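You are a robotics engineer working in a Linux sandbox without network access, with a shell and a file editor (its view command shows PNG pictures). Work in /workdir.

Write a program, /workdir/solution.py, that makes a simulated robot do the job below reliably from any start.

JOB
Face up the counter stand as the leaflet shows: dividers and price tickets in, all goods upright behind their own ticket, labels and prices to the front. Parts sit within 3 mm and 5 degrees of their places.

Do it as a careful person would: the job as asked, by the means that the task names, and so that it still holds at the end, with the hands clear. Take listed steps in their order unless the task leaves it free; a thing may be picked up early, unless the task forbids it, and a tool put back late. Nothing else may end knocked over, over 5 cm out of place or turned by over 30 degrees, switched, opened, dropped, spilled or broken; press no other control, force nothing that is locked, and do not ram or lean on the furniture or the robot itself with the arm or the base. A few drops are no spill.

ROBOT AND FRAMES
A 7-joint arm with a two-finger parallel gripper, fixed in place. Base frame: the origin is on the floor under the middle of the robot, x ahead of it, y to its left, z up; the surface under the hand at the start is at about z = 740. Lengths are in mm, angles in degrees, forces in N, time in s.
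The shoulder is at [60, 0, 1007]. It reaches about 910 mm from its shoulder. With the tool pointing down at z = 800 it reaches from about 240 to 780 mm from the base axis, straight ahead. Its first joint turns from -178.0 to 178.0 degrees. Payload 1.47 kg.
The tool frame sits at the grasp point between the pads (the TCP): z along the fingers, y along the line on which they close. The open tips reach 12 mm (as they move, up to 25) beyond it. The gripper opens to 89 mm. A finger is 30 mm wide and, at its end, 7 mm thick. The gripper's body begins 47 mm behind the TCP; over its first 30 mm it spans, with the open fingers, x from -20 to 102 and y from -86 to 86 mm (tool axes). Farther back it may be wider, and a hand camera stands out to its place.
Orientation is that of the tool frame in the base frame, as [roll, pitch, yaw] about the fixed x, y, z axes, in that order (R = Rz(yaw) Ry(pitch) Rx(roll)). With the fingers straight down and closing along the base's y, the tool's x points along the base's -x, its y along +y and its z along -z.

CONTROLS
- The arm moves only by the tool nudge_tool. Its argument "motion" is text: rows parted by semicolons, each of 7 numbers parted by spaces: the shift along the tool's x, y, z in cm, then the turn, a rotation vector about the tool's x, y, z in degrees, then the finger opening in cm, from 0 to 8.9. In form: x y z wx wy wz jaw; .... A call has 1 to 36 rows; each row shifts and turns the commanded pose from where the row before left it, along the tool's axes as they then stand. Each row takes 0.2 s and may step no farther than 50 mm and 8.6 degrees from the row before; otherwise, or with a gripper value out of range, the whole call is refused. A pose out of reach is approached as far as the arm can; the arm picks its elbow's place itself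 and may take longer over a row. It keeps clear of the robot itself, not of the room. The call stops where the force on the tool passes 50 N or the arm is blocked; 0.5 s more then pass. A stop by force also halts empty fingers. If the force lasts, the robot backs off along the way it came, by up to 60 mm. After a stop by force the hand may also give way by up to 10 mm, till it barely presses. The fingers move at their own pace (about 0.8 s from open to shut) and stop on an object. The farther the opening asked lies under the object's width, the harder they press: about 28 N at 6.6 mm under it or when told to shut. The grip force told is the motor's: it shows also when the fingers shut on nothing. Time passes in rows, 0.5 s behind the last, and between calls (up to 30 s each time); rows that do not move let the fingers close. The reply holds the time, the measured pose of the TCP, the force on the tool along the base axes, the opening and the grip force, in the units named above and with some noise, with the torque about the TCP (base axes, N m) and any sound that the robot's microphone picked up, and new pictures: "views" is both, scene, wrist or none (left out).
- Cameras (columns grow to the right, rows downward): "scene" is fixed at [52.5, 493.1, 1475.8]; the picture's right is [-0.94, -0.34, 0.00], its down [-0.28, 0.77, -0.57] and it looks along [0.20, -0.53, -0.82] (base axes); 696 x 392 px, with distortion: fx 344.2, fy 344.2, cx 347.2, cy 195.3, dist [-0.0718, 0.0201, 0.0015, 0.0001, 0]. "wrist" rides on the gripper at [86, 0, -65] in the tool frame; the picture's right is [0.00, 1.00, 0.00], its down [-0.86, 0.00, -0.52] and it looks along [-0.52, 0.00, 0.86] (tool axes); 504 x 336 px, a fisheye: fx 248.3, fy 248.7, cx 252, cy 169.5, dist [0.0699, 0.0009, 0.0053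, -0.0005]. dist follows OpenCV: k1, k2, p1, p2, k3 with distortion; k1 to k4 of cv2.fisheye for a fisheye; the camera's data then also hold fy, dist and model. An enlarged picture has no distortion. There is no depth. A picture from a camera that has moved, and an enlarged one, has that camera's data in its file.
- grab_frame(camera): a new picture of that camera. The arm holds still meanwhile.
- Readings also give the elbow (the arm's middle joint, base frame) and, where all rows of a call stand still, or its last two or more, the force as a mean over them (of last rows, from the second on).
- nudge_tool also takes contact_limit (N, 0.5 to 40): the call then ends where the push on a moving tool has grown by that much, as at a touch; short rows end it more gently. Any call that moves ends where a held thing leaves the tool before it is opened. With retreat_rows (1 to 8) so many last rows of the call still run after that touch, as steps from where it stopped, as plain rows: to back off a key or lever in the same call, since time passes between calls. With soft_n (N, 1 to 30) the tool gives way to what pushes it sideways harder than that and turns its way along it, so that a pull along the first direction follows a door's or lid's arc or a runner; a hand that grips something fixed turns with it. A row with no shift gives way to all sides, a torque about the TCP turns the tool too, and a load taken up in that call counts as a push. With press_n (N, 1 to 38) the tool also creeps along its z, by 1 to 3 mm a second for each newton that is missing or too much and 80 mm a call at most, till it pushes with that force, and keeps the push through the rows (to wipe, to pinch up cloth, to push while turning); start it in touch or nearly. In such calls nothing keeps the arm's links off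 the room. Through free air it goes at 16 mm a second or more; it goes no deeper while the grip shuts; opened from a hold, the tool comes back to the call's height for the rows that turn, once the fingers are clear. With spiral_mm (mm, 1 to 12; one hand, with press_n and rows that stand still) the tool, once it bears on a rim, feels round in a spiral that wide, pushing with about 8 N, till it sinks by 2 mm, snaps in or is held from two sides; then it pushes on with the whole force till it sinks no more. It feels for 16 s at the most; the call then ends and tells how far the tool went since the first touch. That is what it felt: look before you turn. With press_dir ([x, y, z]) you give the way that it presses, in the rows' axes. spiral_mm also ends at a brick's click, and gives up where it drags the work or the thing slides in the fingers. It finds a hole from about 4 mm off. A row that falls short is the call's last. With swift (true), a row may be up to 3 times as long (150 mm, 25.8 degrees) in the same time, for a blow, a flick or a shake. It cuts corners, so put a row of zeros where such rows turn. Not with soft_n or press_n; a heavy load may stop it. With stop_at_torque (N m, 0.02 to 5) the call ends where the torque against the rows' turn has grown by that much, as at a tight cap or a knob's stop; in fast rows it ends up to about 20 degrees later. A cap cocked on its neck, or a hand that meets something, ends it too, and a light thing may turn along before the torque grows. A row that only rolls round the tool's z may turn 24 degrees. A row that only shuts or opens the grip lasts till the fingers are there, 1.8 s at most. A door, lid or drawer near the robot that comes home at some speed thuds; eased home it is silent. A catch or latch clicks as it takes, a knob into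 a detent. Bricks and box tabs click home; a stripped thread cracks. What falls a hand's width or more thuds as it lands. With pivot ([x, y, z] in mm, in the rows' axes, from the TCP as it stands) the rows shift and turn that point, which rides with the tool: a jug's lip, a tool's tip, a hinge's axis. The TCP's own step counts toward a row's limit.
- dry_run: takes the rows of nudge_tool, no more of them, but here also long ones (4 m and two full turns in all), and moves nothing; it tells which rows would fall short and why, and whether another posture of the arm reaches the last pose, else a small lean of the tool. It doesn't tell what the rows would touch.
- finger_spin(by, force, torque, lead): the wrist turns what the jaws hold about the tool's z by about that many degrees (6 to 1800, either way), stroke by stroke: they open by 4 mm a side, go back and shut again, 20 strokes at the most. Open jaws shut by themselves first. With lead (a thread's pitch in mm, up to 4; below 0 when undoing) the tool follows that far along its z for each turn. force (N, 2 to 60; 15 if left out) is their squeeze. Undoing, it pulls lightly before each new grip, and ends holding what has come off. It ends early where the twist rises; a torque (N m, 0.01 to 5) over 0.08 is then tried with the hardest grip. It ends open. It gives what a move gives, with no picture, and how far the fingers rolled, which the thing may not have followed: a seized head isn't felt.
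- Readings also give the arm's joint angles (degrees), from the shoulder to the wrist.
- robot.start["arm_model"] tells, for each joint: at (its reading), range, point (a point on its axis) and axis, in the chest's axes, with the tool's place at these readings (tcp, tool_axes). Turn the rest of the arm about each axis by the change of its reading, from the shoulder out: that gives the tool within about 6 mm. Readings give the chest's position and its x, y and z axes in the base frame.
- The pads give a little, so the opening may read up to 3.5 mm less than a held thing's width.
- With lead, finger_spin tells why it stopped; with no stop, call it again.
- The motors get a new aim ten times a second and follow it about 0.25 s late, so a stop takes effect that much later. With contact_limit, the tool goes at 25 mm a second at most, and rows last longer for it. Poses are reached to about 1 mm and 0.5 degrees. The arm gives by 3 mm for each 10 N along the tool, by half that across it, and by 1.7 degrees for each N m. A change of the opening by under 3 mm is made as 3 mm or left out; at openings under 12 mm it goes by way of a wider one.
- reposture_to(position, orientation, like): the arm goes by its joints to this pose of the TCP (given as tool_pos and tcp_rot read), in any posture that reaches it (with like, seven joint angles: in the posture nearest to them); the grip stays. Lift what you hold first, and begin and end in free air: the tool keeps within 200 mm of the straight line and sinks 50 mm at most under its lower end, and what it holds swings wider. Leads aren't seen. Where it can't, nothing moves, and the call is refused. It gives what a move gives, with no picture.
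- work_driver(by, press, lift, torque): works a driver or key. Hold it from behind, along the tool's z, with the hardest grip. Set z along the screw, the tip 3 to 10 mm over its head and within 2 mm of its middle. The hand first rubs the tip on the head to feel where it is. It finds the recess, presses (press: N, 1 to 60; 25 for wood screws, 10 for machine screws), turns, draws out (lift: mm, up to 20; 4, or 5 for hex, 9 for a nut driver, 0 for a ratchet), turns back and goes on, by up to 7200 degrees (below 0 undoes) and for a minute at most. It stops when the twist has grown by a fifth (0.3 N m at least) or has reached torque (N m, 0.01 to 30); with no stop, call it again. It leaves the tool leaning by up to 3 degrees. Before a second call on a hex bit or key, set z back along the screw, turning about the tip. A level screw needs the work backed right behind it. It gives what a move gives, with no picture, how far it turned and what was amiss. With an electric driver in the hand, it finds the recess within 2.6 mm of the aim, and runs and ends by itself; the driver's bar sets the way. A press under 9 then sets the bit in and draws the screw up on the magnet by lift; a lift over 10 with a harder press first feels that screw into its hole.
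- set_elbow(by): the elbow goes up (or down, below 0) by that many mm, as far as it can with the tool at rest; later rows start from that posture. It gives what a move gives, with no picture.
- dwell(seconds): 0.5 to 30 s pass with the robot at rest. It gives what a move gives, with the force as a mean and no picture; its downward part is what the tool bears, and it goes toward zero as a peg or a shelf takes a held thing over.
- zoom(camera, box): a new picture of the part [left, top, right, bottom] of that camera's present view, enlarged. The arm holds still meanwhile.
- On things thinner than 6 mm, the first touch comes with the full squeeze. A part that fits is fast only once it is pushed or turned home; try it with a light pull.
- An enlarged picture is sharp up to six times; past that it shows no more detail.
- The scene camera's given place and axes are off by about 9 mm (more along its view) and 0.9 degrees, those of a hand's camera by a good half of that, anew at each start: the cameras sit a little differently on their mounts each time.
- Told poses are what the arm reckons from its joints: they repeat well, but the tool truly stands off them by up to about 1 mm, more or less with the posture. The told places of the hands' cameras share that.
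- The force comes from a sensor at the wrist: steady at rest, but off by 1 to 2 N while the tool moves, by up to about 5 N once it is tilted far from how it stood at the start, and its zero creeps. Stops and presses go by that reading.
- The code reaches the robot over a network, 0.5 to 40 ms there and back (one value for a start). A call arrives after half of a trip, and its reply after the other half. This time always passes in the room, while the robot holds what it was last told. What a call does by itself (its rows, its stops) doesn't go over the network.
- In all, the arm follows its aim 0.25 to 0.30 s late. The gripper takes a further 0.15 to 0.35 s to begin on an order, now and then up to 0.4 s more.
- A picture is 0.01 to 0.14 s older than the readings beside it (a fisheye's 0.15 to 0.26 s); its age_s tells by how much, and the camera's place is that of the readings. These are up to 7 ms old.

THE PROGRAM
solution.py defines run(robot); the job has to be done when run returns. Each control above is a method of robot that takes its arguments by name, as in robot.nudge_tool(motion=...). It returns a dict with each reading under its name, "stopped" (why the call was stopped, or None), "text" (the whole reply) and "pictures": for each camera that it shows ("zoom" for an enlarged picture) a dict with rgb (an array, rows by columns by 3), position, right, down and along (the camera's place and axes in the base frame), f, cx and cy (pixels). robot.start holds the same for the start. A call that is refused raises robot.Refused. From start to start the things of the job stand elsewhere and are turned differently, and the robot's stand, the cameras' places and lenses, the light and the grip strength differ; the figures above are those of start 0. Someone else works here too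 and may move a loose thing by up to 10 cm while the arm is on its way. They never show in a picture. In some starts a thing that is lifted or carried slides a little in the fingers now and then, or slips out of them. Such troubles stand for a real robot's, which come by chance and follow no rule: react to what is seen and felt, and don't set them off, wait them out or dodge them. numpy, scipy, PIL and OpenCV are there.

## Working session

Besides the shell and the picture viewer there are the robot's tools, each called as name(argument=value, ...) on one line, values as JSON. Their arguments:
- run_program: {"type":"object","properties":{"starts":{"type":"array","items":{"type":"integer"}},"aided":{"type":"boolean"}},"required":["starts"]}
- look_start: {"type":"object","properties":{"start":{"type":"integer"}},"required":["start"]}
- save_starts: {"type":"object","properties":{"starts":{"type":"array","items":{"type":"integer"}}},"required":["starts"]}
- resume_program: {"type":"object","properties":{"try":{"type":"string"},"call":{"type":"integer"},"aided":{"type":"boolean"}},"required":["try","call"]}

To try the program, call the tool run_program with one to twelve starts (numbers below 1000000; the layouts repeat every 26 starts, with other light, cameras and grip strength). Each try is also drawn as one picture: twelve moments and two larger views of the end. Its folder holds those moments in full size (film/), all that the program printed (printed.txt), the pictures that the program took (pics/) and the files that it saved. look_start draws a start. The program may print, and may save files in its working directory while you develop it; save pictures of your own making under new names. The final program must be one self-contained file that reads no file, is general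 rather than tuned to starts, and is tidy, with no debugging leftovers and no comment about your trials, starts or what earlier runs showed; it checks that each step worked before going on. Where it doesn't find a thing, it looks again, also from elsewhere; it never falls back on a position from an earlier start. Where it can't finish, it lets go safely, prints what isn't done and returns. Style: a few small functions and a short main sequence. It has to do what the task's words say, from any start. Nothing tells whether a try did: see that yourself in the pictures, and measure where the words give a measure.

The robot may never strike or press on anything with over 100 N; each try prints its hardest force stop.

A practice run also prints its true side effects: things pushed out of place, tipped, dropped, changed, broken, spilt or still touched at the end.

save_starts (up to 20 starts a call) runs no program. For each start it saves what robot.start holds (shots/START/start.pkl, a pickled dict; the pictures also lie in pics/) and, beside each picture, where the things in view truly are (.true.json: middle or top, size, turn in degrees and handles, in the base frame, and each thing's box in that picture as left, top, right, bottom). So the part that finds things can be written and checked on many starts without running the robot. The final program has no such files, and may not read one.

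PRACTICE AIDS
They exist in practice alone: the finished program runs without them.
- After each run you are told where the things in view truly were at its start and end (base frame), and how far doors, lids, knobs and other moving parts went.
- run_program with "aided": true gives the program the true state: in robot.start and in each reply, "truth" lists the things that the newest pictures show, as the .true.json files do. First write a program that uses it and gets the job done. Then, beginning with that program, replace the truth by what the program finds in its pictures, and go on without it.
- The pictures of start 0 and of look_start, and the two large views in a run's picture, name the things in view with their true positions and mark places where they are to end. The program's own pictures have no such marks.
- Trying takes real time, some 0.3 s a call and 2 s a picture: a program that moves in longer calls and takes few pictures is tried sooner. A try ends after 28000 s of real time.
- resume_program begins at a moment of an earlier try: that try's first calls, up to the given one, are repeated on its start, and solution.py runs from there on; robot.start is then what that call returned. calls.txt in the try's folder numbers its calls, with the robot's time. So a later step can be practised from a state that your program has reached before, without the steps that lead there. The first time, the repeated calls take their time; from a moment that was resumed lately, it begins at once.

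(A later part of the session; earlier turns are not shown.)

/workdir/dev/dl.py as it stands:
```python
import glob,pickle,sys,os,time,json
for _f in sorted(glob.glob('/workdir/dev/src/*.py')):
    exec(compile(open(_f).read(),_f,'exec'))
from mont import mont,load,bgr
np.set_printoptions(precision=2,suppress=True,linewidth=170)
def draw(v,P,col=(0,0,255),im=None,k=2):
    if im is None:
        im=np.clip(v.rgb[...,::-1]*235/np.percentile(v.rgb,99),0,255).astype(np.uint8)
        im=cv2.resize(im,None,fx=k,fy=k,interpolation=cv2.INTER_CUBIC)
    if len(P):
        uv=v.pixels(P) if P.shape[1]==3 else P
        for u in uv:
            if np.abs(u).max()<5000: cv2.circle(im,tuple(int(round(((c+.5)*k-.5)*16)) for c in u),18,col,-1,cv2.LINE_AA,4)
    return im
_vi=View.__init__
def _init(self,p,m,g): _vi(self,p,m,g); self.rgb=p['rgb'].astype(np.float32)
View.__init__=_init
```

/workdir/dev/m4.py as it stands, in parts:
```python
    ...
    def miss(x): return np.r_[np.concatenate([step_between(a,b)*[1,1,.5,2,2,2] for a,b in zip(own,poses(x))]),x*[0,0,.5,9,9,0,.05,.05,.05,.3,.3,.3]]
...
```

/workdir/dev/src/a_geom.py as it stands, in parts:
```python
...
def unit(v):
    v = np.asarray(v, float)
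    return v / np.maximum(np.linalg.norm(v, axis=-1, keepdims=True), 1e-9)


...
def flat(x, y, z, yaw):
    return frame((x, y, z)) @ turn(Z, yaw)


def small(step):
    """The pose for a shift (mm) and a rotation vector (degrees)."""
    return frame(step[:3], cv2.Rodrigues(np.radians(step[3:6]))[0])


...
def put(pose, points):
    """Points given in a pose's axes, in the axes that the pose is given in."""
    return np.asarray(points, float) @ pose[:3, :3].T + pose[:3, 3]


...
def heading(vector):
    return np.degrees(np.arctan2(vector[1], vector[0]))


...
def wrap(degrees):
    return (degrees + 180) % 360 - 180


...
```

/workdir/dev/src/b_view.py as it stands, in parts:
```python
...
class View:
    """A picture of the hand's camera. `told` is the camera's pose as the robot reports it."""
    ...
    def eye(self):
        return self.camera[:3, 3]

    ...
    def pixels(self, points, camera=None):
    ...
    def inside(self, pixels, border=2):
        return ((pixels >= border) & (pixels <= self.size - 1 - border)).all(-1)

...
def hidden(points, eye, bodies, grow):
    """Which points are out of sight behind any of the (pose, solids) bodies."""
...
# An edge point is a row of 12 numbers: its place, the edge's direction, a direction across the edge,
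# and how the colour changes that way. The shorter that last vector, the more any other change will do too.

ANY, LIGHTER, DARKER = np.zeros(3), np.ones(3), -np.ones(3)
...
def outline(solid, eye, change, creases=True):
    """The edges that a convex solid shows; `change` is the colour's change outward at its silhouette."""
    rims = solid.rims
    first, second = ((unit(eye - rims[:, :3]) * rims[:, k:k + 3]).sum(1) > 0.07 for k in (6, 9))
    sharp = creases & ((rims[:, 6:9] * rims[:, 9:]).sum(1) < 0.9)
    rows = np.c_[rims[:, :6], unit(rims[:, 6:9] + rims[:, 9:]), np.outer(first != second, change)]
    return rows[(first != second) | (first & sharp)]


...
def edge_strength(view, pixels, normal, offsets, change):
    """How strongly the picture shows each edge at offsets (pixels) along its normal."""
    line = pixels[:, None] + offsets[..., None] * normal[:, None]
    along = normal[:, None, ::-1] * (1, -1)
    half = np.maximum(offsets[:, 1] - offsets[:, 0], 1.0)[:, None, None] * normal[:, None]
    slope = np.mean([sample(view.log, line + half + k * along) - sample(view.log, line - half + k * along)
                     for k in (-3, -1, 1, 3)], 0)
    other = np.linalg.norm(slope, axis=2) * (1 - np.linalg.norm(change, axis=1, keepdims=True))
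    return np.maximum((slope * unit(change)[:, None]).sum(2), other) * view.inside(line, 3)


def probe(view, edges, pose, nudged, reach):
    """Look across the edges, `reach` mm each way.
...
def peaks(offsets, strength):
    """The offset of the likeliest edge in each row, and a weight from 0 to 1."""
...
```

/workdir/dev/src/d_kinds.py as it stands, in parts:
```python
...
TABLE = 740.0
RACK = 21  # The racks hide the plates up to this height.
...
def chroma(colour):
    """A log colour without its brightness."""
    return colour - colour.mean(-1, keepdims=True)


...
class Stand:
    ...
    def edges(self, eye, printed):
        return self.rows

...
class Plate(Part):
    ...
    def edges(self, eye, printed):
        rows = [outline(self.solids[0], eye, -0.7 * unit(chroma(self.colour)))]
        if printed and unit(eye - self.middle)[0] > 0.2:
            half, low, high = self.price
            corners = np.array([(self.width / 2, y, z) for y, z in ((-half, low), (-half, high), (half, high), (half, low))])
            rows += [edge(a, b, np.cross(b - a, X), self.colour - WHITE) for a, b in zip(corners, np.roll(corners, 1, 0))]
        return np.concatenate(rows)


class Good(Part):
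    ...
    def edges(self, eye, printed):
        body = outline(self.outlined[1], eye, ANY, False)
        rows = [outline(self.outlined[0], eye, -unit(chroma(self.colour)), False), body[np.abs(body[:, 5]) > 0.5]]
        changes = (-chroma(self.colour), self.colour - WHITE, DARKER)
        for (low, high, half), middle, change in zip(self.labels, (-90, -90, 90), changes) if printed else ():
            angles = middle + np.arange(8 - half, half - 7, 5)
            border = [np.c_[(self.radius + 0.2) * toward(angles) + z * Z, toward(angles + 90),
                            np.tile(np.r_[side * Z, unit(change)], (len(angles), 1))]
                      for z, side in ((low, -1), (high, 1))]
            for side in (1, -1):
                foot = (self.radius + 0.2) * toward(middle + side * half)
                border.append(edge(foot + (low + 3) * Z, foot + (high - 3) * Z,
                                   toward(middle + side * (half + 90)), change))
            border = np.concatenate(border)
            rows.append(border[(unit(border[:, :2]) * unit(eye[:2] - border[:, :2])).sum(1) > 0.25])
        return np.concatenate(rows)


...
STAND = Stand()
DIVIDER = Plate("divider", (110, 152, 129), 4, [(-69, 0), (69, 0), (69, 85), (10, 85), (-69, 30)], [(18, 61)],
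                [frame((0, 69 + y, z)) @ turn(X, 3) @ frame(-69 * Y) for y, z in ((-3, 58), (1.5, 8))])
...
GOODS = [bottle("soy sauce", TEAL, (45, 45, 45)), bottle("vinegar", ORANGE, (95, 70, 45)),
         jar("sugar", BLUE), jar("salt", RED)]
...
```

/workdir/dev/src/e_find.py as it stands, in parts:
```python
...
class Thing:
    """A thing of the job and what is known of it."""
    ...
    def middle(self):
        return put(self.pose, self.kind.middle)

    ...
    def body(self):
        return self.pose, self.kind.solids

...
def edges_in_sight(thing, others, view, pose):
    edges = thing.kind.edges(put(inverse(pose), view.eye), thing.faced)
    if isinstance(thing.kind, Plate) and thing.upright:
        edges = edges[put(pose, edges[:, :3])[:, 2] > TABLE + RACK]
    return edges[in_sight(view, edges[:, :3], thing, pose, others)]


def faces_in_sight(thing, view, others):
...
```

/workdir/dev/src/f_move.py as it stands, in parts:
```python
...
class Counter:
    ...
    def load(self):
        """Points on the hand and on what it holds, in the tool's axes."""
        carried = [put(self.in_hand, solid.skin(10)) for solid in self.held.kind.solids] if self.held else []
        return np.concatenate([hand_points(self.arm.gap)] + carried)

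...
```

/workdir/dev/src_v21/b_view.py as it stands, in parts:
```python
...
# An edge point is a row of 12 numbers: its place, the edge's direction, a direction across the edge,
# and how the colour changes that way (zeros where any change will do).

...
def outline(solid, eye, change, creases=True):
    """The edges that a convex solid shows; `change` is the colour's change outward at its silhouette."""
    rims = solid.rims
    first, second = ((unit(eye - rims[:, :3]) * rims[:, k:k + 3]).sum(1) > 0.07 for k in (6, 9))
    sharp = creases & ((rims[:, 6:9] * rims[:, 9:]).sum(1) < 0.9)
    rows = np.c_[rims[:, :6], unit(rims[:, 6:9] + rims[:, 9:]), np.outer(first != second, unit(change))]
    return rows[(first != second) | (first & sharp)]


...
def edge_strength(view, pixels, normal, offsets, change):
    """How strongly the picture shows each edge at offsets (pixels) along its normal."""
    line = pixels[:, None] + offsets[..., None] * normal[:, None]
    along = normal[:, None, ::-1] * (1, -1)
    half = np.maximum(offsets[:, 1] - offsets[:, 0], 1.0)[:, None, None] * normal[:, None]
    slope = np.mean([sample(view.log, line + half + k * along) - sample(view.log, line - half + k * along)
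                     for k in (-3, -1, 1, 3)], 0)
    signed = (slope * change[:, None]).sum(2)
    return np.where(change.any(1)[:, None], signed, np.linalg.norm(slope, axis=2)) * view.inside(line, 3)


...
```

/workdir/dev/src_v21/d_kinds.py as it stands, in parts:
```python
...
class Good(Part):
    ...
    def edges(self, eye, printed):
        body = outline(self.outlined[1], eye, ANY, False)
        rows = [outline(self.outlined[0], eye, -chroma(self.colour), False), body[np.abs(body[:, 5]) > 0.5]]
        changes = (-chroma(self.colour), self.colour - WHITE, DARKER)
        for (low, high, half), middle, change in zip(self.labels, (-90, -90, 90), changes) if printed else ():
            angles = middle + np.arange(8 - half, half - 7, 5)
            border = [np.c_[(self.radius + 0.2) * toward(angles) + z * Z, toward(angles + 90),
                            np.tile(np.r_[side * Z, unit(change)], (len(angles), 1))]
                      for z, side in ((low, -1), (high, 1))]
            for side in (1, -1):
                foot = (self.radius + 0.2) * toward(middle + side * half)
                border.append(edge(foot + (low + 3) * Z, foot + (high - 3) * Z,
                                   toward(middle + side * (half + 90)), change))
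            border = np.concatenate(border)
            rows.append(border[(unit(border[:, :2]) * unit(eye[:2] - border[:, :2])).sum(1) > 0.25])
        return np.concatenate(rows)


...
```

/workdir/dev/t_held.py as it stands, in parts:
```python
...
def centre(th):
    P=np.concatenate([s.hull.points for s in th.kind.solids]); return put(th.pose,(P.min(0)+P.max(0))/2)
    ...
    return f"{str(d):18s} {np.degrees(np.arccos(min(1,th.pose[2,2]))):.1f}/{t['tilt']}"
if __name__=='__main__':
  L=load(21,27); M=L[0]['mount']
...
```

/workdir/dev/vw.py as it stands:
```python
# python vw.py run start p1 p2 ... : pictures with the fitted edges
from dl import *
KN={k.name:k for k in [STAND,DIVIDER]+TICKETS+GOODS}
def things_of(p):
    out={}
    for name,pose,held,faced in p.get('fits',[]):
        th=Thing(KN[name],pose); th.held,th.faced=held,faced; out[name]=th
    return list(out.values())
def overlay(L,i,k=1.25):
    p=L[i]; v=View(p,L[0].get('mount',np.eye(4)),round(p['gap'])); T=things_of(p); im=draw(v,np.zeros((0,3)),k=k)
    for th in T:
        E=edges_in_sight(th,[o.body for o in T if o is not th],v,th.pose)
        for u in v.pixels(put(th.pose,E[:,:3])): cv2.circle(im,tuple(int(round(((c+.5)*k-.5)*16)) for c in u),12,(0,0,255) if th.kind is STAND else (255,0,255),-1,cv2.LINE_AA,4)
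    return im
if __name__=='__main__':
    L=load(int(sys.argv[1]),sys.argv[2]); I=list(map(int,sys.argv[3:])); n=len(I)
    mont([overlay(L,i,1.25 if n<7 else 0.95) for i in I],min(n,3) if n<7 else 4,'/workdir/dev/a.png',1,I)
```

```bash
cd /workdir; for s in 27 30; do echo == $s; cut -c1-170 runs/023_start$s/log.txt | grep  "PLAN\|SITS\|STOP\|SOUND\|!!\|SEARCH\|False" | grep -v "!! \(inspect\|take\)"; done; tail -32 runs/023_start27/log.txt | cut -c1-170
```

```text
== 27
    56 #42   p14   PLAN divider 1 direct lean 0 side -90
   109 #73   p21   SITS divider 1 True [ 1.1 -0.8 -0.8 -0.4 -0.6  0.4]
   115 #77   p22   PLAN divider 2 direct lean 0 side -90
   122 #82   p23     measure divider False 0.36  err [-0.5 -0.7 -0.1] yaw -0.6 tilt 0.0/0
   138 #92   p26   SEARCHED divider [(array([124., 367., 784.]), np.True_), (array([307., 541., 791.]), np.True_), (array([147., 394., 785.]), np.True_)]
   144 #95   p27   PLAN divider 2 direct lean 0 side -90
   173 #113  p31   !! leave the divider met something on its way in 
   202 #130  p35   SITS divider 2 True [ 0.8 -0.7 -0.5 -0.4 -0.6  0.3]
   208 #134  p36   PLAN divider 3 direct lean 0 side 90
   249 #164  p43   SITS divider 3 True [ 1.4  0.  -0.6 -0.2 -0.4  0.6]
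   253 #168  p44   PLAN soy sauce ticket direct lean 0 side 90
   298 #198  p51   SITS soy sauce ticket True [-1.6  0.4  0.3 -0.1  2.3  0. ]
   307 #202  p52   PLAN vinegar ticket direct lean 0 side 90
   351 #232  p59   SITS vinegar ticket True [-1.5 -0.9 -0.   0.1  2.2 -0.2]
   359 #236  p60   PLAN sugar ticket direct lean 0 side 90
   405 #266  p67   SITS sugar ticket True [-1.1 -0.7 -0.1  0.5  2.  -0.1]
   414 #270  p68   PLAN salt ticket direct lean 0 side 90
   457 #300  p75   SITS salt ticket True [-1.8 -0.4  0.2  0.4  2.7 -0.1]
   463 #304  p76   PLAN back sugar jar direct lean 0 side -15
   512 #333  p83   SITS back sugar jar True [-0.5 -0.   0.6  0.  -0.   0.3]
   518 #337  p84   PLAN back salt jar direct lean 0 side 45
   561 #367  p91   SITS back salt jar True [-0.9  1.4  0.3  0.  -0.   1.1]
   566 #370  p92   PLAN back vinegar bottle direct lean 0 side -15
   615 #399  p99   SITS back vinegar bottle False [ 0.8 -0.4  2.9 -0.   0.  -0.9]
   615 #399  p99   PLAN back vinegar bottle direct lean 0 side -30
   659 #424  p106  SITS back vinegar bottle False [ 0.4  0.5  2.7 -0.   0.  -1.1]
   659 #424  p106  PLAN back vinegar bottle direct lean 0 side -30
   704 #449  p113  SITS back vinegar bottle False [ 0.2 -0.6  3.  -0.  -0.  -0. ]
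   704 #449  p113  PLAN back vinegar bottle direct lean 0 side -30
   750 #474  p120  SITS back vinegar bottle False [-0.4  1.   2.8 -0.   0.  -1.6]
   750 #474  p120  PLAN back vinegar bottle direct lean 0 side -30
   795 #499  p127  SITS back vinegar bottle False [-0.7  0.2  2.7 -0.   0.  -0.3]
   795 #499  p127  PLAN back vinegar bottle direct lean 0 side -30
   840 #524  p134  SITS back vinegar bottle False [ 0.8 -0.2  2.7 -0.   0.  -0.7]
   840 #524  p134  PLAN back vinegar bottle direct lean 0 side -30
   885 #549  p141  SITS back vinegar bottle False [ 0.  -0.8  2.9 -0.   0.  -0.3]
   885 #549  p141  PLAN back vinegar bottle direct lean 0 side -30
   931 #574  p148  SITS back vinegar bottle False [ 0.6 -0.4  2.6 -0.   0.  -1.1]
   931 #574  p148  PLAN back vinegar bottle direct lean 0 side -30
   975 #599  p155  SITS back vinegar bottle False [-0.3 -1.1  2.6 -0.   0.  -0.3]
   975 #599  p155  PLAN back vinegar bottle direct lean 0 side -30
== 30
    59 #42   p14   PLAN divider 1 direct lean 0 side -90
   112 #73   p21   SITS divider 1 True [ 1.4 -0.7 -0.8 -0.5 -0.8  0.4]
   118 #77   p22   PLAN divider 2 direct lean 0 side -90
   152 #98   p27   !! leave the divider met something on its way in 
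   182 #115  p31   SITS divider 2 True [ 0.9 -0.2 -0.8 -0.4 -0.8  0.2]
   188 #119  p32   PLAN divider 3 direct lean 0 side 90
   193 #124  p33     measure divider False 0.26  err [-1.7 -1.5  0.1] yaw 0.5 tilt 0.0/0
   207 #134  p36   SEARCHED divider [(array([538., 213., 792.]), np.True_), (array([539., 280., 792.]), np.True_), (array([287., 321., 785.]), np.True_)]
   212 #137  p37   PLAN divider 3 direct lean 0 side 90
   254 #167  p44   SITS divider 3 True [ 1.  -0.7 -1.  -0.6 -0.7  0.1]
   262 #171  p45   PLAN soy sauce ticket direct lean 0 side -90
   305 #201  p52   SITS soy sauce ticket True [-0.6  0.2 -0.2 -0.1  1.6  0.1]
   309 #205  p53   PLAN vinegar ticket direct lean 0 side -90
   351 #235  p60   SITS vinegar ticket True [-1.3 -0.8 -0.2 -0.   2.2 -0.2]
   355 #239  p61   PLAN sugar ticket direct lean 0 side -90
   397 #269  p68   SITS sugar ticket True [-1.3 -0.9  0.   0.2  2.1 -0. ]
   399 #271  p69   PLAN salt ticket direct lean 0 side -90
   441 #301  p76   SITS salt ticket True [-0.7 -1.  -0.3  0.2  1.7 -0.1]
   447 #305  p77   PLAN back sugar jar direct lean 0 side -30
   496 #334  p84   SITS back sugar jar True [-0.5  0.3  0.6  0.  -0.   0.5]
   509 #343  p86   PLAN back salt jar direct lean 0 side 45
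   557 #373  p93   SITS back salt jar False [ 3.4  2.3  0.6  0.  -0.   1.8]
   557 #373  p93   PLAN back salt jar direct lean 0 side 165
   594 #399  p100  SITS back salt jar True [ 1.6 -0.9  0.8 -0.   0.  -2.8]
   600 #403  p101  PLAN back vinegar bottle direct lean 11 side -135
   639 #430  p108  SITS back vinegar bottle False [-0.  -0.4  2.7  0.  -0.   0.9]
   639 #430  p108  PLAN back vinegar bottle direct lean 0 side 180
   675 #455  p115  SITS back vinegar bottle False [-1.6 -1.4  2.8 -0.   0.  -0.9]
   675 #455  p115  PLAN back vinegar bottle direct lean 0 side 180
   711 #479  p122  SITS back vinegar bottle False [-2.3 -1.7  2.8  0.  -0.   0.4]
   711 #479  p122  PLAN back vinegar bottle direct lean 0 side 180
   749 #504  p129  SITS back vinegar bottle False [-2.1 -2.   3.   0.  -0.   0.5]
   749 #504  p129  PLAN back vinegar bottle direct lean 0 side 180
   785 #529  p136  SITS back vinegar bottle False [-2.1 -1.1  2.6 -0.   0.  -1. ]
   785 #529  p136  PLAN back vinegar bottle direct lean 0 side -165
   821 #554  p143  SITS back vinegar bottle False [-2.1 -0.9  2.7  0.  -0.   0.5]
   821 #554  p143  PLAN back vinegar bottle direct lean 0 side 180
   858 #580  p150  SITS back vinegar bottle False [-2.5 -1.9  2.8 -0.   0.  -0.4]
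   858 #580  p150  PLAN back vinegar bottle direct lean 0 side -165
   894 #605  p157  SITS back vinegar bottle False [-2.2 -1.3  2.5  0.  -0.   0.5]
   894 #605  p157  PLAN back vinegar bottle direct lean 0 side -165
   930 #630  p164  SITS back vinegar bottle False [-2.5  0.5  2.6 -0.   0.  -0.2]
   930 #630  p164  PLAN back vinegar bottle direct lean 0 side -165
   914 #565  p146    stand 0.65 err [ 1.5 -0.3  0.1] yaw -0.3 tilt 0.1/0
   918 #567  p146    lower 0.0 off [ 0.  -0.7 -2.5] [ 0.1 -0.   0. ] F [0.1 0.  2.6] 
   931 #573  p147    stand 0.72 err [ 1.1 -0.6  0.1] yaw -0.3 tilt 0.1/0
   931 #574  p148    measure vinegar bottle True 0.77 faced err [ 0.3 -1.4  2.3] yaw -0.4 tilt 0.1/0
   931 #574  p148    measure vinegar bottle True 0.77 faced err [ 0.3 -1.5  2.4] yaw -0.4 tilt 0.1/0
   931 #574  p148  SITS back vinegar bottle False [ 0.6 -0.4  2.6 -0.   0.  -1.1]
   931 #574  p148  PLAN back vinegar bottle direct lean 0 side -30
   941 #578  p149    measure vinegar bottle True 0.73 0.73 faced err [ 0.4 -0.3  1.4] yaw 0.1 tilt 0.1/0
   946 #580  p149    lower 0.0 off [ 0.4 -0.1 -0.6] [ 0.2  0.2 -0.2] F [0.1 0.1 0.1] 
   948 #582  p150    held True 0.73 gap 29.5 slid [-1.4 -0.2  0.8 -0.3  0.3  0.3] err [-0.  -0.8  1.3] yaw -0.1 tilt 0.5/0
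   952 #585  p151    held True 0.79 gap 29.5 slid [-1.7 -0.   1.1  0.2  0.6  1.1] err [1.4 0.  0.8] yaw -0.9 tilt 0.7/0
   954 #587  p152    held True 0.77 gap 29.5 slid [-1.6 -0.3  1.7  0.2  0.8  0.9] err [ 1.4 -0.4  0.3] yaw -0.2 tilt 0.5/0
   954 #587  p152    stand 0.65 err [ 1.8 -0.3  0.1] yaw -0.2 tilt 0.1/0
   959 #589  p152    lower 0.0 off [-0.2  0.5 -0.5] [-0.1  0.2  0. ] F [ 0.   0.1 -3. ] 
   959 #590  p153    held True 0.84 gap 29.5 slid [-1.2 -0.2  1.1 -0.4  0.3  0.1] err [ 0.4 -0.6  0.8] yaw 0.6 tilt 0.9/1
   959 #590  p153    stand 0.63 err [ 1.3 -0.4  0.1] yaw -0.3 tilt 0.1/0
   963 #592  p153    lower 0.0 off [-0.4 -0.1 -1.8] [-0.1  0.  -0.1] F [0.8 0.  1.2] 
   975 #598  p154    stand 0.64 err [ 1.5 -0.4  0.1] yaw -0.3 tilt 0.1/0
   975 #599  p155    measure vinegar bottle True 0.78 faced err [ 1.1 -1.8  2.2] yaw 0.4 tilt 0.1/0
   975 #599  p155    measure vinegar bottle True 0.74 faced err [ 1.1 -1.9  2.3] yaw 0.5 tilt 0.1/0
   975 #599  p155  SITS back vinegar bottle False [-0.3 -1.1  2.6 -0.   0.  -0.3]
   975 #599  p155  PLAN back vinegar bottle direct lean 0 side -30
   986 #603  p156    measure vinegar bottle True 0.80 0.78 faced err [ 1.2 -1.1  1.4] yaw 0.2 tilt 0.1/0
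   991 #605  p156    lower 0.0 off [-0.3 -0.3 -0.1] [0.2 0.2 0.1] F [-0.2  0.   0. ] 
   993 #607  p157    held True 0.76 gap 29.5 slid [-0.3 -0.3  0.2 -0.1  0.2 -0.4] err [ 1.  -0.7  1.3] yaw 0.5 tilt 0.5/0
   997 #610  p158    held True 0.79 gap 29.5 slid [-0.6 -0.   0.3  0.3  0.5  0.2] err [0.8 0.1 1.1] yaw -0.1 tilt 0.6/0
   998 #612  p159    held True 0.76 gap 29.5 slid [-0.6  0.   0.9  0.4  0.3  0.5] err [ 0.5 -0.2  1.1] yaw -0.7 tilt 0.4/1
   998 #612  p159    stand 0.74 err [1.5 0.1 0.1] yaw -0.2 tilt 0.1/0
  1004 #614  p159    lower 0.0 off [-0.1 -0.1 -0.7] [ 0.1  0.2 -0.1] F [ 0.  -0.1 -3.2] 
  1004 #615  p160    held True 0.79 gap 29.5 slid [-0.2 -0.2 -0.3 -0.2  0.  -0.5] err [ 0.6 -0.3  1.6] yaw 0.8 tilt 0.6/0
  1004 #615  p160    stand 0.67 err [1.5 0.  0.1] yaw -0.2 tilt 0.1/0
  1007 #617  p160    lower 0.0 off [-0.7 -0.1 -2.6] [-0.1 -0.1 -0.1] F [0.3 0.6 2.6] 
```

```bash
cd /workdir; awk '$1>=113 && $1<=190' runs/023_start27/log.txt | cut -c1-165; echo; awk '($1>=125 && $1<=195) || ($1>=500 && $1<=640)' runs/023_start30/log.txt | cut -c1-165
```

```text
   115 #77   p22     measure divider True 0.70  err [-0.5 -0.7 -0.1] yaw -0.6 tilt 0.0/0
   115 #77   p22   PLAN divider 2 direct lean 0 side -90
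   122 #82   p23     measure divider False 0.36  err [-0.5 -0.7 -0.1] yaw -0.6 tilt 0.0/0
   122 #82   p23   !! take the divider is not where it was 0.36
   138 #92   p26   SEARCHED divider [(array([124., 367., 784.]), np.True_), (array([307., 541., 791.]), np.True_), (array([147., 394., 785.]), np.True_)]
   144 #95   p27     measure divider True 0.79  err [-0.2 -0.7  0. ] yaw -0.7 tilt 0.0/0
   144 #95   p27   PLAN divider 2 direct lean 0 side -90
   151 #100  p28     measure divider True 0.57 0.81  err [-0.4 -0.9 -0.2] yaw -0.6 tilt 0.0/0
   156 #102  p28     lower 0.0 off [-0.1  0.4 -0.4] [ 0.1  0.4 -0.2] F [ 0.  -0.1 -0.1] 
   158 #104  p29     held True 0.78 gap 4.0 slid [ 0.1  0.1  0.4 -0.1 -0.2 -0.1] err [-0.9 -1.  -1.2] yaw -0.3 tilt 0.1/0
   161 #107  p30     held True 0.77 gap 4.0 slid [-0.9 -1.   4.2 -1.1  1.1  0.7] err [-0.5 -1.   5.6] yaw -1.1 tilt 1.7/0
   171 #112  p31     held True 0.86 gap 4.0 slid [ 0.9 -0.7 11.8 -0.1  2.9 -0.1] err [ 0.9 -3.3 -1.8] yaw 0.3 tilt 1.5/5
   171 #112  p31     stand 0.86 err [ 1.3 -0.4  0.1] yaw -0.4 tilt 0.1/0
   173 #113  p31     lower 49.3 off [ -5.6  -0.1 -49. ] [-0.2  0.1 -0.1] F [-0.2 -0.5  0.3] stopped in row 8: the force on the tool changed by as much a
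   173 #113  p31   !! leave the divider met something on its way in 
   177 #117  p32     held True 0.94 gap 4.0 slid [ 1.4 -0.7  8.5  0.  -1.3 -0.2] err [ 0.6 -0.6  0.5] yaw -0.1 tilt 7.3/6
   177 #117  p32     stand 0.85 err [ 1.3 -0.6  0.1] yaw -0.4 tilt 0.1/0
   184 #119  p32     lower 0.0 off [-0.9  0.6  0.3] [-0.1  0.4  0. ] F [-0.1 -0.3 -0.4] 
   184 #120  p33     held True 0.92 gap 4.0 slid [ 0.1 -0.5  9.9 -0.1  2.5 -0.1] err [ 0.5 -2.1  0.3] yaw 0.5 tilt 1.3/2
   184 #120  p33     stand 0.82 err [ 1.2 -0.3  0.1] yaw -0.3 tilt 0.1/0
   189 #122  p33     lower 0.0 off [0.8 0.9 1. ] [0.2 0.9 0.1] F [-6.5 -4.5  1.5] 

   125 #82   p23     measure divider True 0.69 0.76  err [-0.5 -1.1  0.2] yaw 0.3 tilt 0.0/0
   130 #84   p23     lower 0.0 off [-0.2 -0.1  0.1] [-0.1  0.   0.2] F [0.1 0.1 0.2] 
   132 #86   p24     held True 0.91 gap 4.0 slid [ 1.9 -0.5  0.  -0.2 -0.9  0.1] err [-0.  -2.1 -1.1] yaw 0.1 tilt 0.9/0
   135 #89   p25     held True 0.90 gap 4.0 slid [ 1.  -0.4 -1.5  0.   0.6 -0. ] err [-0.1 -2.2  1.3] yaw 0.1 tilt 0.9/1
   145 #94   p26     held True 0.99 gap 4.0 slid [ 1.6 -0.8  0.2 -0.2 -1.9 -0. ] err [ 1.2 -0.5 -0.9] yaw 0.1 tilt 5.4/4
   145 #94   p26     stand 0.86 err [ 1.1 -1.   0.8] yaw 0.2 tilt 0.1/0
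   151 #96   p26     lower 0.0 off [-0.2  0.2 -0.3] [ 0.1 -0.   0. ] F [-0.3 -0.1 -0.1] 
   151 #97   p27     held True 0.92 gap 4.0 slid [ 2.3 -0.9 -3.1 -0.1  1.5 -0. ] err [ 1.1 -4.3  2.9] yaw 0.1 tilt 0.6/1
   151 #97   p27     stand 0.82 err [ 1.1 -0.5  0.8] yaw 0.2 tilt 0.1/0
   152 #98   p27     lower 50.7 off [  0.1   0.4 -50.8] [-0.1  1.2 -0.2] F [-0.3 -0.3 -0.5] stopped in row 4: the force on the tool changed by as much a
   152 #98   p27   !! leave the divider met something on its way in 
   157 #102  p28     held True 0.93 gap 4.0 slid [ 3.3 -0.8  1.1 -0.2 -3.6  0. ] err [ 1.  -1.5 -1.9] yaw 0.4 tilt 7.9/4
   157 #102  p28     stand 0.92 err [ 1.3 -0.9  0.8] yaw 0.2 tilt 0.1/0
   163 #104  p28     lower 0.0 off [ 0.1 -0.4 -0.6] [ 0.3 -0.1  0.1] F [ 0.1 -0.3 -0.3] 
   163 #105  p29     held True 0.92 gap 4.0 slid [ 1.6 -0.7 -2.4 -0.1  1.2 -0.1] err [ 0.8 -3.1  2.9] yaw 0.2 tilt 1.9/1
   163 #105  p29     stand 0.78 err [ 1.2 -0.7  0.8] yaw 0.2 tilt 0.1/0
   168 #107  p29     lower 0.0 off [ 1.6  0.9 -0.2] [ 0.1  0.3 -0.1] F [-7.5  0.   1.6] 
   182 #114  p30     stand 0.86 err [ 0.9 -0.8  0.8] yaw 0.2 tilt 0.1/0
   182 #115  p31     measure divider True 0.81  err [ 1.2 -0.7  0.2] yaw 0.4 tilt 1.0/0
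   182 #115  p31   SITS divider 2 True [ 0.9 -0.2 -0.8 -0.4 -0.8  0.2]
   188 #119  p32     measure divider True 0.51  err [-1.7 -1.5  0.1] yaw 0.5 tilt 0.0/0
   188 #119  p32   PLAN divider 3 direct lean 0 side 90
   193 #124  p33     measure divider False 0.26  err [-1.7 -1.5  0.1] yaw 0.5 tilt 0.0/0
   193 #124  p33   !! take the divider is not where it was 0.26
   502 #338  p85     measure salt jar True 0.83  err [ 1.1 -0.4  0.9] yaw 166.0 tilt 0.0/0
   509 #343  p86     measure salt jar True 0.67 0.77  err [0.6 0.2 1.9] yaw 166.0 tilt 0.0/0
   509 #343  p86     measure salt jar True 0.85 0.87 faced err [0.6 0.2 1.7] yaw 0.0 tilt 0.0/0
   509 #343  p86   PLAN back salt jar direct lean 0 side 45
   520 #349  p87     measure salt jar True 0.77 0.81 faced err [0.6 0.1 1.9] yaw 0.6 tilt 0.0/0
   525 #351  p87     lower 0.0 off [-0.1  0.3 -0.1] [ 0. -0.  0.] F [-0.1 -0.1  0. ] 
   527 #353  p88     held True 0.84 gap 50.4 slid [ 0.5 -0.7 -0.8  0.  -0.3  1.3] err [-0.2  0.7  1.7] yaw -0.7 tilt 0.3/0
   530 #356  p89     held True 0.85 gap 50.4 slid [ 0.2 -0.5 -0.7 -0.4  0.2  0.4] err [0.8 0.8 1.9] yaw 0.2 tilt 0.3/0
   537 #361  p90     held True 0.85 gap 50.4 slid [-0.  -0.1 -0.8  0.1 -0.3  1.5] err [0.3 0.2 1.6] yaw -0.7 tilt 0.7/0
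   537 #361  p90     stand 0.43 err [0.6 0.8 0.8] yaw -0.6 tilt 0.1/0
   543 #363  p90     lower 0.0 off [0.1 0.2 0.3] [-0.  -0.3  0.2] F [ 0.   0.3 -1.1] 
   543 #364  p91     held True 0.77 gap 50.4 slid [ 0.7 -0.2 -0.9  0.5 -2.3  3. ] err [-1.4 -0.7  2.4] yaw -2.3 tilt 2.3/0
   543 #364  p91     stand 0.43 err [ 0.5 -0.1  0.8] yaw -0.1 tilt 0.1/0
   546 #366  p91     lower 0.0 off [ 0.7  0.1 -2.8] [ 0.   0.  -0.4] F [-1.  -0.7  4.2] 
   557 #372  p92     stand 0.66 err [ 1.4 -0.9  0.8] yaw 0.1 tilt 0.1/0
   557 #373  p93     measure salt jar True 0.90 faced err [ 1.4 -0.2  1.1] yaw 0.8 tilt 0.1/0
   557 #373  p93     measure salt jar True 0.90 faced err [ 1.4 -0.2  1.1] yaw 0.9 tilt 0.1/0
   557 #373  p93   SITS back salt jar False [ 3.4  2.3  0.6  0.  -0.   1.8]
   557 #373  p93   PLAN back salt jar direct lean 0 side 165
   565 #378  p94     measure salt jar True 0.69 0.74 faced err [ 1.2 -0.8  2. ] yaw 1.2 tilt 0.1/0
   569 #380  p94     lower 0.0 off [-0.  -0.3 -0.4] [-0.1  0.1 -0. ] F [-0.1  0.1 -0.3] 
   572 #382  p95     held True 0.76 gap 50.8 slid [-0.  -0.6  0.8  0.   0.3  0.4] err [ 0.5 -0.5  1.9] yaw 0.8 tilt 0.4/0
   576 #385  p96     held True 0.87 gap 50.8 slid [ 0.3 -0.4  0.7 -0.1 -0.2  0.5] err [ 0.6 -0.5  1.7] yaw 0.7 tilt 0.2/0
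   577 #387  p97     held True 0.86 gap 50.8 slid [ 0.1 -0.7  0.3 -0.  -0.2  0.4] err [ 0.7 -0.3  2.6] yaw 0.2 tilt 0.5/1
   577 #387  p97     stand 0.77 err [ 1.7 -1.3  0.8] yaw 0.2 tilt 0.1/0
   583 #389  p97     lower 0.0 off [-0.6  0.3 -0.5] [-0.1  0.4  0. ] F [ 0.1  0.3 -1.5] 
   583 #390  p98     held True 0.79 gap 50.8 slid [-0.4 -0.5  1.4  0.3  1.2  1.1] err [-0.2 -0.3  0.9] yaw -0.5 tilt 1.8/1
   583 #390  p98     stand 0.98 err [ 1.2 -1.1  0.8] yaw 0.2 tilt 0.1/0
   586 #392  p98     lower 0.0 off [-0.5  0.5 -1.6] [-0.5  0.2 -0.3] F [0.5 0.3 1.8] 
   594 #398  p99     stand 0.67 err [ 1.4 -1.   0.8] yaw 0.1 tilt 0.1/0
   594 #399  p100    measure salt jar True 0.94 faced err [ 0.6 -0.4  1.3] yaw 0.5 tilt 0.1/0
   594 #399  p100    measure salt jar True 0.93 faced err [ 0.6 -0.4  1.3] yaw 0.3 tilt 0.1/0
   594 #399  p100  SITS back salt jar True [ 1.6 -0.9  0.8 -0.   0.  -2.8]
   600 #403  p101    measure vinegar bottle True 0.53  err [1.  0.6 0.3] yaw 165.0 tilt 0.0/0
   600 #403  p101    measure vinegar bottle True 0.67 faced err [1.5 0.8 0.4] yaw 0.6 tilt 0.0/0
   600 #403  p101  PLAN back vinegar bottle direct lean 11 side -135
   605 #406  p102    measure vinegar bottle True 0.77 0.77 faced err [1.4 0.8 1.2] yaw 0.5 tilt 0.0/0
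   610 #408  p102    lower 0.0 off [-0.3 -0.3  0.4] [ 0.1 -0.   0.2] F [ 0.1  0.1 -0.2] 
   612 #410  p103    held True 0.79 gap 29.5 slid [ 1.2 -0.3 -0.  -0.2 -0.3  0.6] err [0.5 0.3 1.1] yaw -0.3 tilt 0.3/0
   615 #413  p104    held True 0.83 gap 29.5 slid [ 0.9 -0.4 -0.2 -0.2 -0.2 -0.9] err [1.  0.5 1.2] yaw 1.2 tilt 0.4/0
   621 #418  p105    held True 0.80 gap 29.5 slid [ 1.7 -1.  -2.4 -0.2  0.4  0.7] err [ 1.1 -0.8  3. ] yaw -0.5 tilt 0.7/0
   621 #418  p105    stand 0.77 err [ 1.7 -1.   0.8] yaw 0.2 tilt 0.1/0
   627 #420  p105    lower 0.0 off [-0.   0.2  0.4] [-0.   0.1 -0. ] F [ 0.2  0.2 -3.1] 
   627 #421  p106    held True 0.83 gap 29.5 slid [ 1.9 -0.9 -2.3 -0.1  0.2  1.3] err [ 0.9 -1.4  3. ] yaw -1.3 tilt 0.3/0
   627 #421  p106    stand 0.83 err [ 1.5 -0.8  0.8] yaw 0.1 tilt 0.1/0
   631 #423  p106    lower 0.0 off [-0.1 -0.  -3.6] [0.1 0.  0. ] F [-0.4 -0.1  2.8] 
   639 #429  p107    stand 0.59 err [ 1.5 -1.   0.8] yaw 0.2 tilt 0.1/0
   639 #430  p108    measure vinegar bottle True 0.78 faced err [ 1.  -1.8  3. ] yaw 0.1 tilt 0.1/0
   639 #430  p108    measure vinegar bottle True 0.77 faced err [ 1.  -1.9  3.1] yaw 0.1 tilt 0.1/0
   639 #430  p108  SITS back vinegar bottle False [-0.  -0.4  2.7  0.  -0.   0.9]
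   639 #430  p108  PLAN back vinegar bottle direct lean 0 side 180
```

```bash
cd /workdir/dev; python - <<'E'
from vw import *
out=[]
for r,s,i in ((23,30,26),(23,30,27),(23,30,28),(23,27,30),(23,27,31),(23,27,23),(23,30,33)):
    L=load(r,s); im=overlay(L,i,2.5); w=im.shape[1]
    th=[t for t in things_of(L[i]) if t.kind is DIVIDER][0]; v=View(L[i],L[0]['mount'],4)
    cx=int(v.pixels(th.middle)[0]*2.5); cx=np.clip(cx,130,w-130)
    im=im[:,cx-130:cx+130]; out.append(np.pad(im,((0,1260-im.shape[0]),(0,6),(0,0))))
cv2.imwrite('a.png',np.hstack(out))
E
```

```text
(no output)
```

View /workdir/dev/a.png

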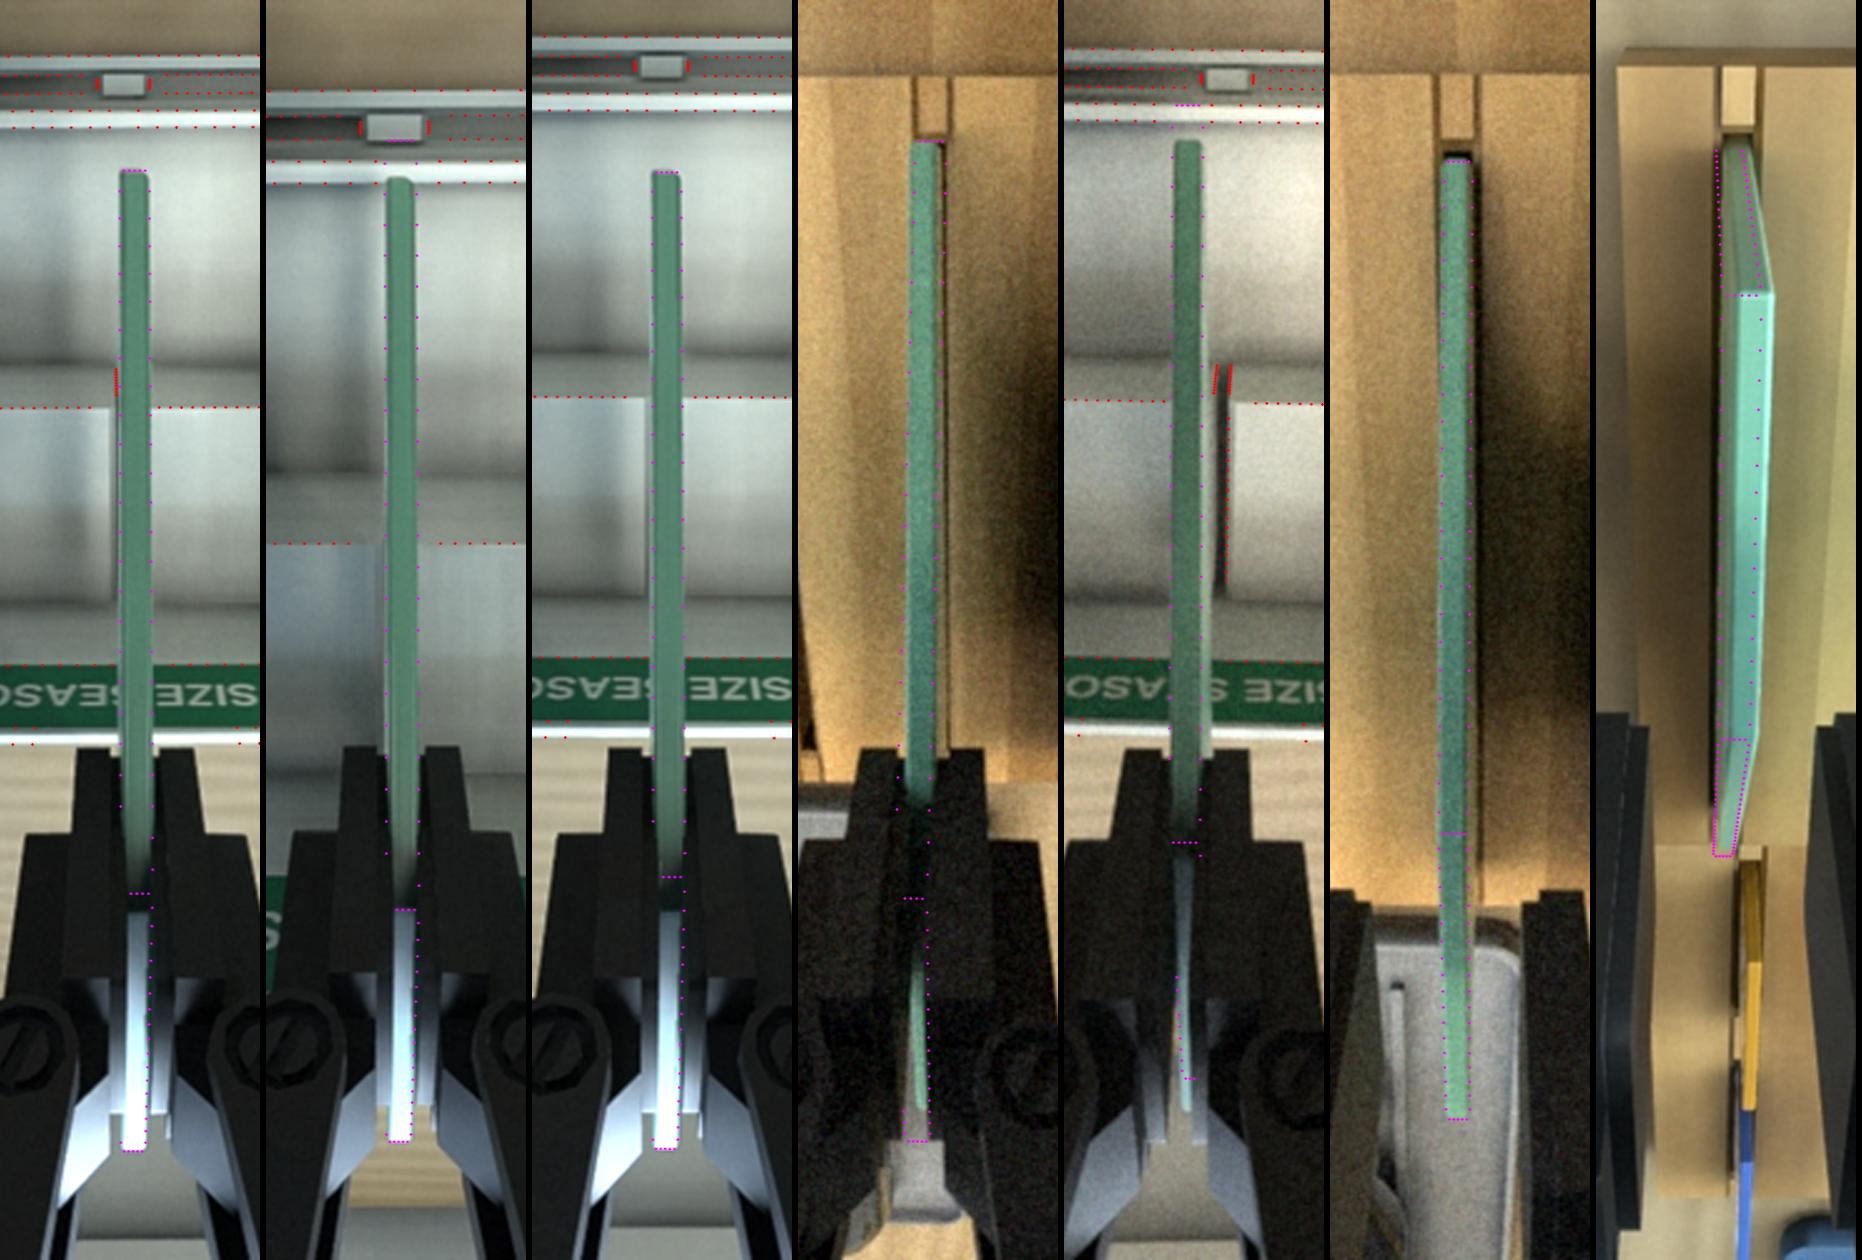

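```bash
cd /workdir/dev; cat > ed.py <<'E'
def sub(p,a,b):
    p='/workdir/dev/'+p; s=open(p).read(); assert a in s,(p,a); open(p,'w').write(s.replace(a,b))
def between(p,a,b,new):
    p='/workdir/dev/'+p; s=open(p).read(); i=s.index(a); j=s.index(b,i) if b else len(s); open(p,'w').write(s[:i]+new+s[j:])
E
python - <<'E'
from ed import *
sub('src/b_view.py','''# and how the colour changes that way. The shorter that last vector, the more any other change will do too.''','''# and how the colour changes that way (zeros where any change will do).''')
sub('src/b_view.py','''    other = np.linalg.norm(slope, axis=2) * (1 - np.linalg.norm(change, axis=1, keepdims=True))
    return np.maximum((slope * unit(change)[:, None]).sum(2), other) * view.inside(line, 3)''','''    signed = (slope * change[:, None]).sum(2)
    return np.where(change.any(1)[:, None], signed, np.linalg.norm(slope, axis=2)) * view.inside(line, 3)''')
sub('src/b_view.py','np.outer(first != second, change)','np.outer(first != second, unit(change))')
sub('src/d_kinds.py','-0.7 * unit(chroma(self.colour))','-chroma(self.colour)')
sub('src/d_kinds.py','-unit(chroma(self.colour)), False)','-chroma(self.colour), False)')
sub('src/e_find.py','''        edges = edges[put(pose, edges[:, :3])[:, 2] > TABLE + RACK]
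''','''        edges = edges[put(pose, edges[:, :3])[:, 2] > TABLE + RACK]
        alike = [body for body in others if body[1] is thing.kind.solids]
        edges[hidden(3 * put(pose, edges[:, :3]) - 2 * view.eye, view.eye, alike, 0), 9:] = ANY
''')
E
cat > t_model.py <<'E'
from t_held import *
import collections
def instances(sets,kind):
    out=[]
    for r,s in sets:
        L=load(r,s); M=L[0]['mount']; cur=None; zst=740
        for i,p in enumerate(L):
            T=things_of(p)
            for t in T:
                if t.kind is STAND: st=t
            th=[t for t in T if t.kind is kind and t.faced and t.upright]
            if not th: continue
            th=th[0]; tr=[t for t in p['truth'] if all(x in t['name'] for x in kind.name.split())]
            t=min(tr,key=lambda t:np.linalg.norm(centre(th)-t['centre'])); z=t['centre'][2]-kind.middle[2]
            if min(abs(z-q) for q in (740,744,797,752))>0.6: cur=None; continue
            v=View(p,M,round(p['gap']))
            if cur is None or np.linalg.norm(cur[0]-t['centre'])>0.1 or i-cur[3]>3:
                cur=[np.array(t['centre']),flat(*th.pose[:2,3],z+st.pose[2,3]-740,heading(th.pose[:3,0])),[],i]; out.append(cur)
            cur[2].append((v,th.held,[st.body])); cur[3]=i
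    return [c for c in out if len(c[2])>1]
def solve(kind,I):
    rows=[]; names={}
    for n,(_,pose,views,_) in enumerate(I):
        for v,held,oth in views:
            th=Thing(kind,pose); th.faced=True; th.held=held
            E=edges_in_sight(th,oth,v,pose)
            if not len(E): continue
            r=np.hypot(E[:,0],E[:,1]); hor=np.abs(E[:,5])<0.3; cap=E[:,2]>kind.solids[0].hull.points[:,2].min()-.1
            lab=np.abs(r-kind.radius-.2)<.05
            nud=np.array([pose@small(d*0.01) for d in np.eye(6)])
            off,stv,sh=probe(v,E,pose,nud,2.5); miss,w=peaks(off,stv); sh=sh/0.01
            for k in range(len(E)):
                J={(n,'x'):sh[k,0],(n,'y'):sh[k,1],(n,'yaw'):sh[k,5]*lab[k]}
                rad=(sh[k,0]*E[k,0]+sh[k,1]*E[k,1])/r[k]
                J['r cap' if cap[k] else 'r label' if lab[k] else 'r body %d'%(E[k,2]>98)]=rad
                if hor[k]: J['z %.1f'%E[k,2]]=sh[k,2]
                elif lab[k]:
                    a=wrap(heading(E[k,:3])+90); a=a if abs(a)<100 else wrap(a+180); J['half %.1f'%abs(a)]=sh[k,5]*np.sign(a)
                rows.append((J,miss[k],w[k]))
                for q in J: names.setdefault(q,len(names))
    A=np.zeros((len(rows),len(names))); b=np.array([r[1] for r in rows]); w=np.array([r[2] for r in rows])
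    for k,r in enumerate(rows):
        for q,x in r[0].items(): A[k,names[q]]=x
    x=np.zeros(len(names))
    for it in range(20):
        W=w/(1+((b-A@x)/(1.0 if it<6 else .3))**2); N=A.T@(A*W[:,None])+0.3*np.eye(len(x)); x=np.linalg.solve(N,A.T@(W*b))
    sd=0.5*np.sqrt(np.diag(np.linalg.inv(N)))
    print(kind.name,len(I),'; '.join(f'{q}: {x[j]:+.2f}±{sd[j]:.2f}' for q,j in sorted((q,j) for q,j in names.items() if isinstance(q,str))))
if __name__=='__main__':
    for kind in GOODS:
        I=instances(eval(sys.argv[1]),kind)
        if I: solve(kind,I)
E
python t_model.py "[(22,27),(23,27),(23,30)]"
```

```text
vinegar bottle 20 half 40.5: -2.15±0.45; half 58.3: +0.56±0.13; half 73.0: -0.38±0.14; r body 0: +0.17±0.02; r body 1: +0.19±0.03; r cap: +0.10±0.02; r label: -0.17±0.03; z 128.2: +2.34±0.05; z 148.2: -0.06±0.22; z 32.5: +1.82±0.09; z 38.2: -0.29±0.86; z 51.4: +1.02±0.07; z 75.3: +0.85±0.07; z 79.2: -0.02±0.83; z 89.8: +0.99±0.07
sugar jar 6 half 40.3: -1.20±0.68; half 58.4: -0.09±0.15; half 72.0: +0.01±0.13; r body 0: +0.16±0.03; r cap: +0.04±0.04; r label: -0.07±0.05; z 100.3: -0.08±0.23; z 19.4: +0.89±0.19; z 25.2: -0.05±0.91; z 37.5: +0.78±0.18; z 61.2: +0.84±0.15; z 65.1: +0.16±0.83; z 75.0: +0.80±0.14; z 85.7: +0.92±0.11
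salt jar 3 half 40.3: -0.20±0.23; half 58.4: -0.09±0.48; half 72.0: -0.23±0.49; r body 0: +0.18±0.04; r cap: -0.05±0.05; r label: +0.00±0.08; z 100.3: +0.23±0.40; z 19.4: +0.93±0.25; z 25.2: +0.58±0.39; z 37.5: +1.04±0.23; z 61.2: +0.97±0.21; z 65.1: +0.92±0.28; z 75.0: +0.91±0.20; z 85.7: +0.93±0.14
```

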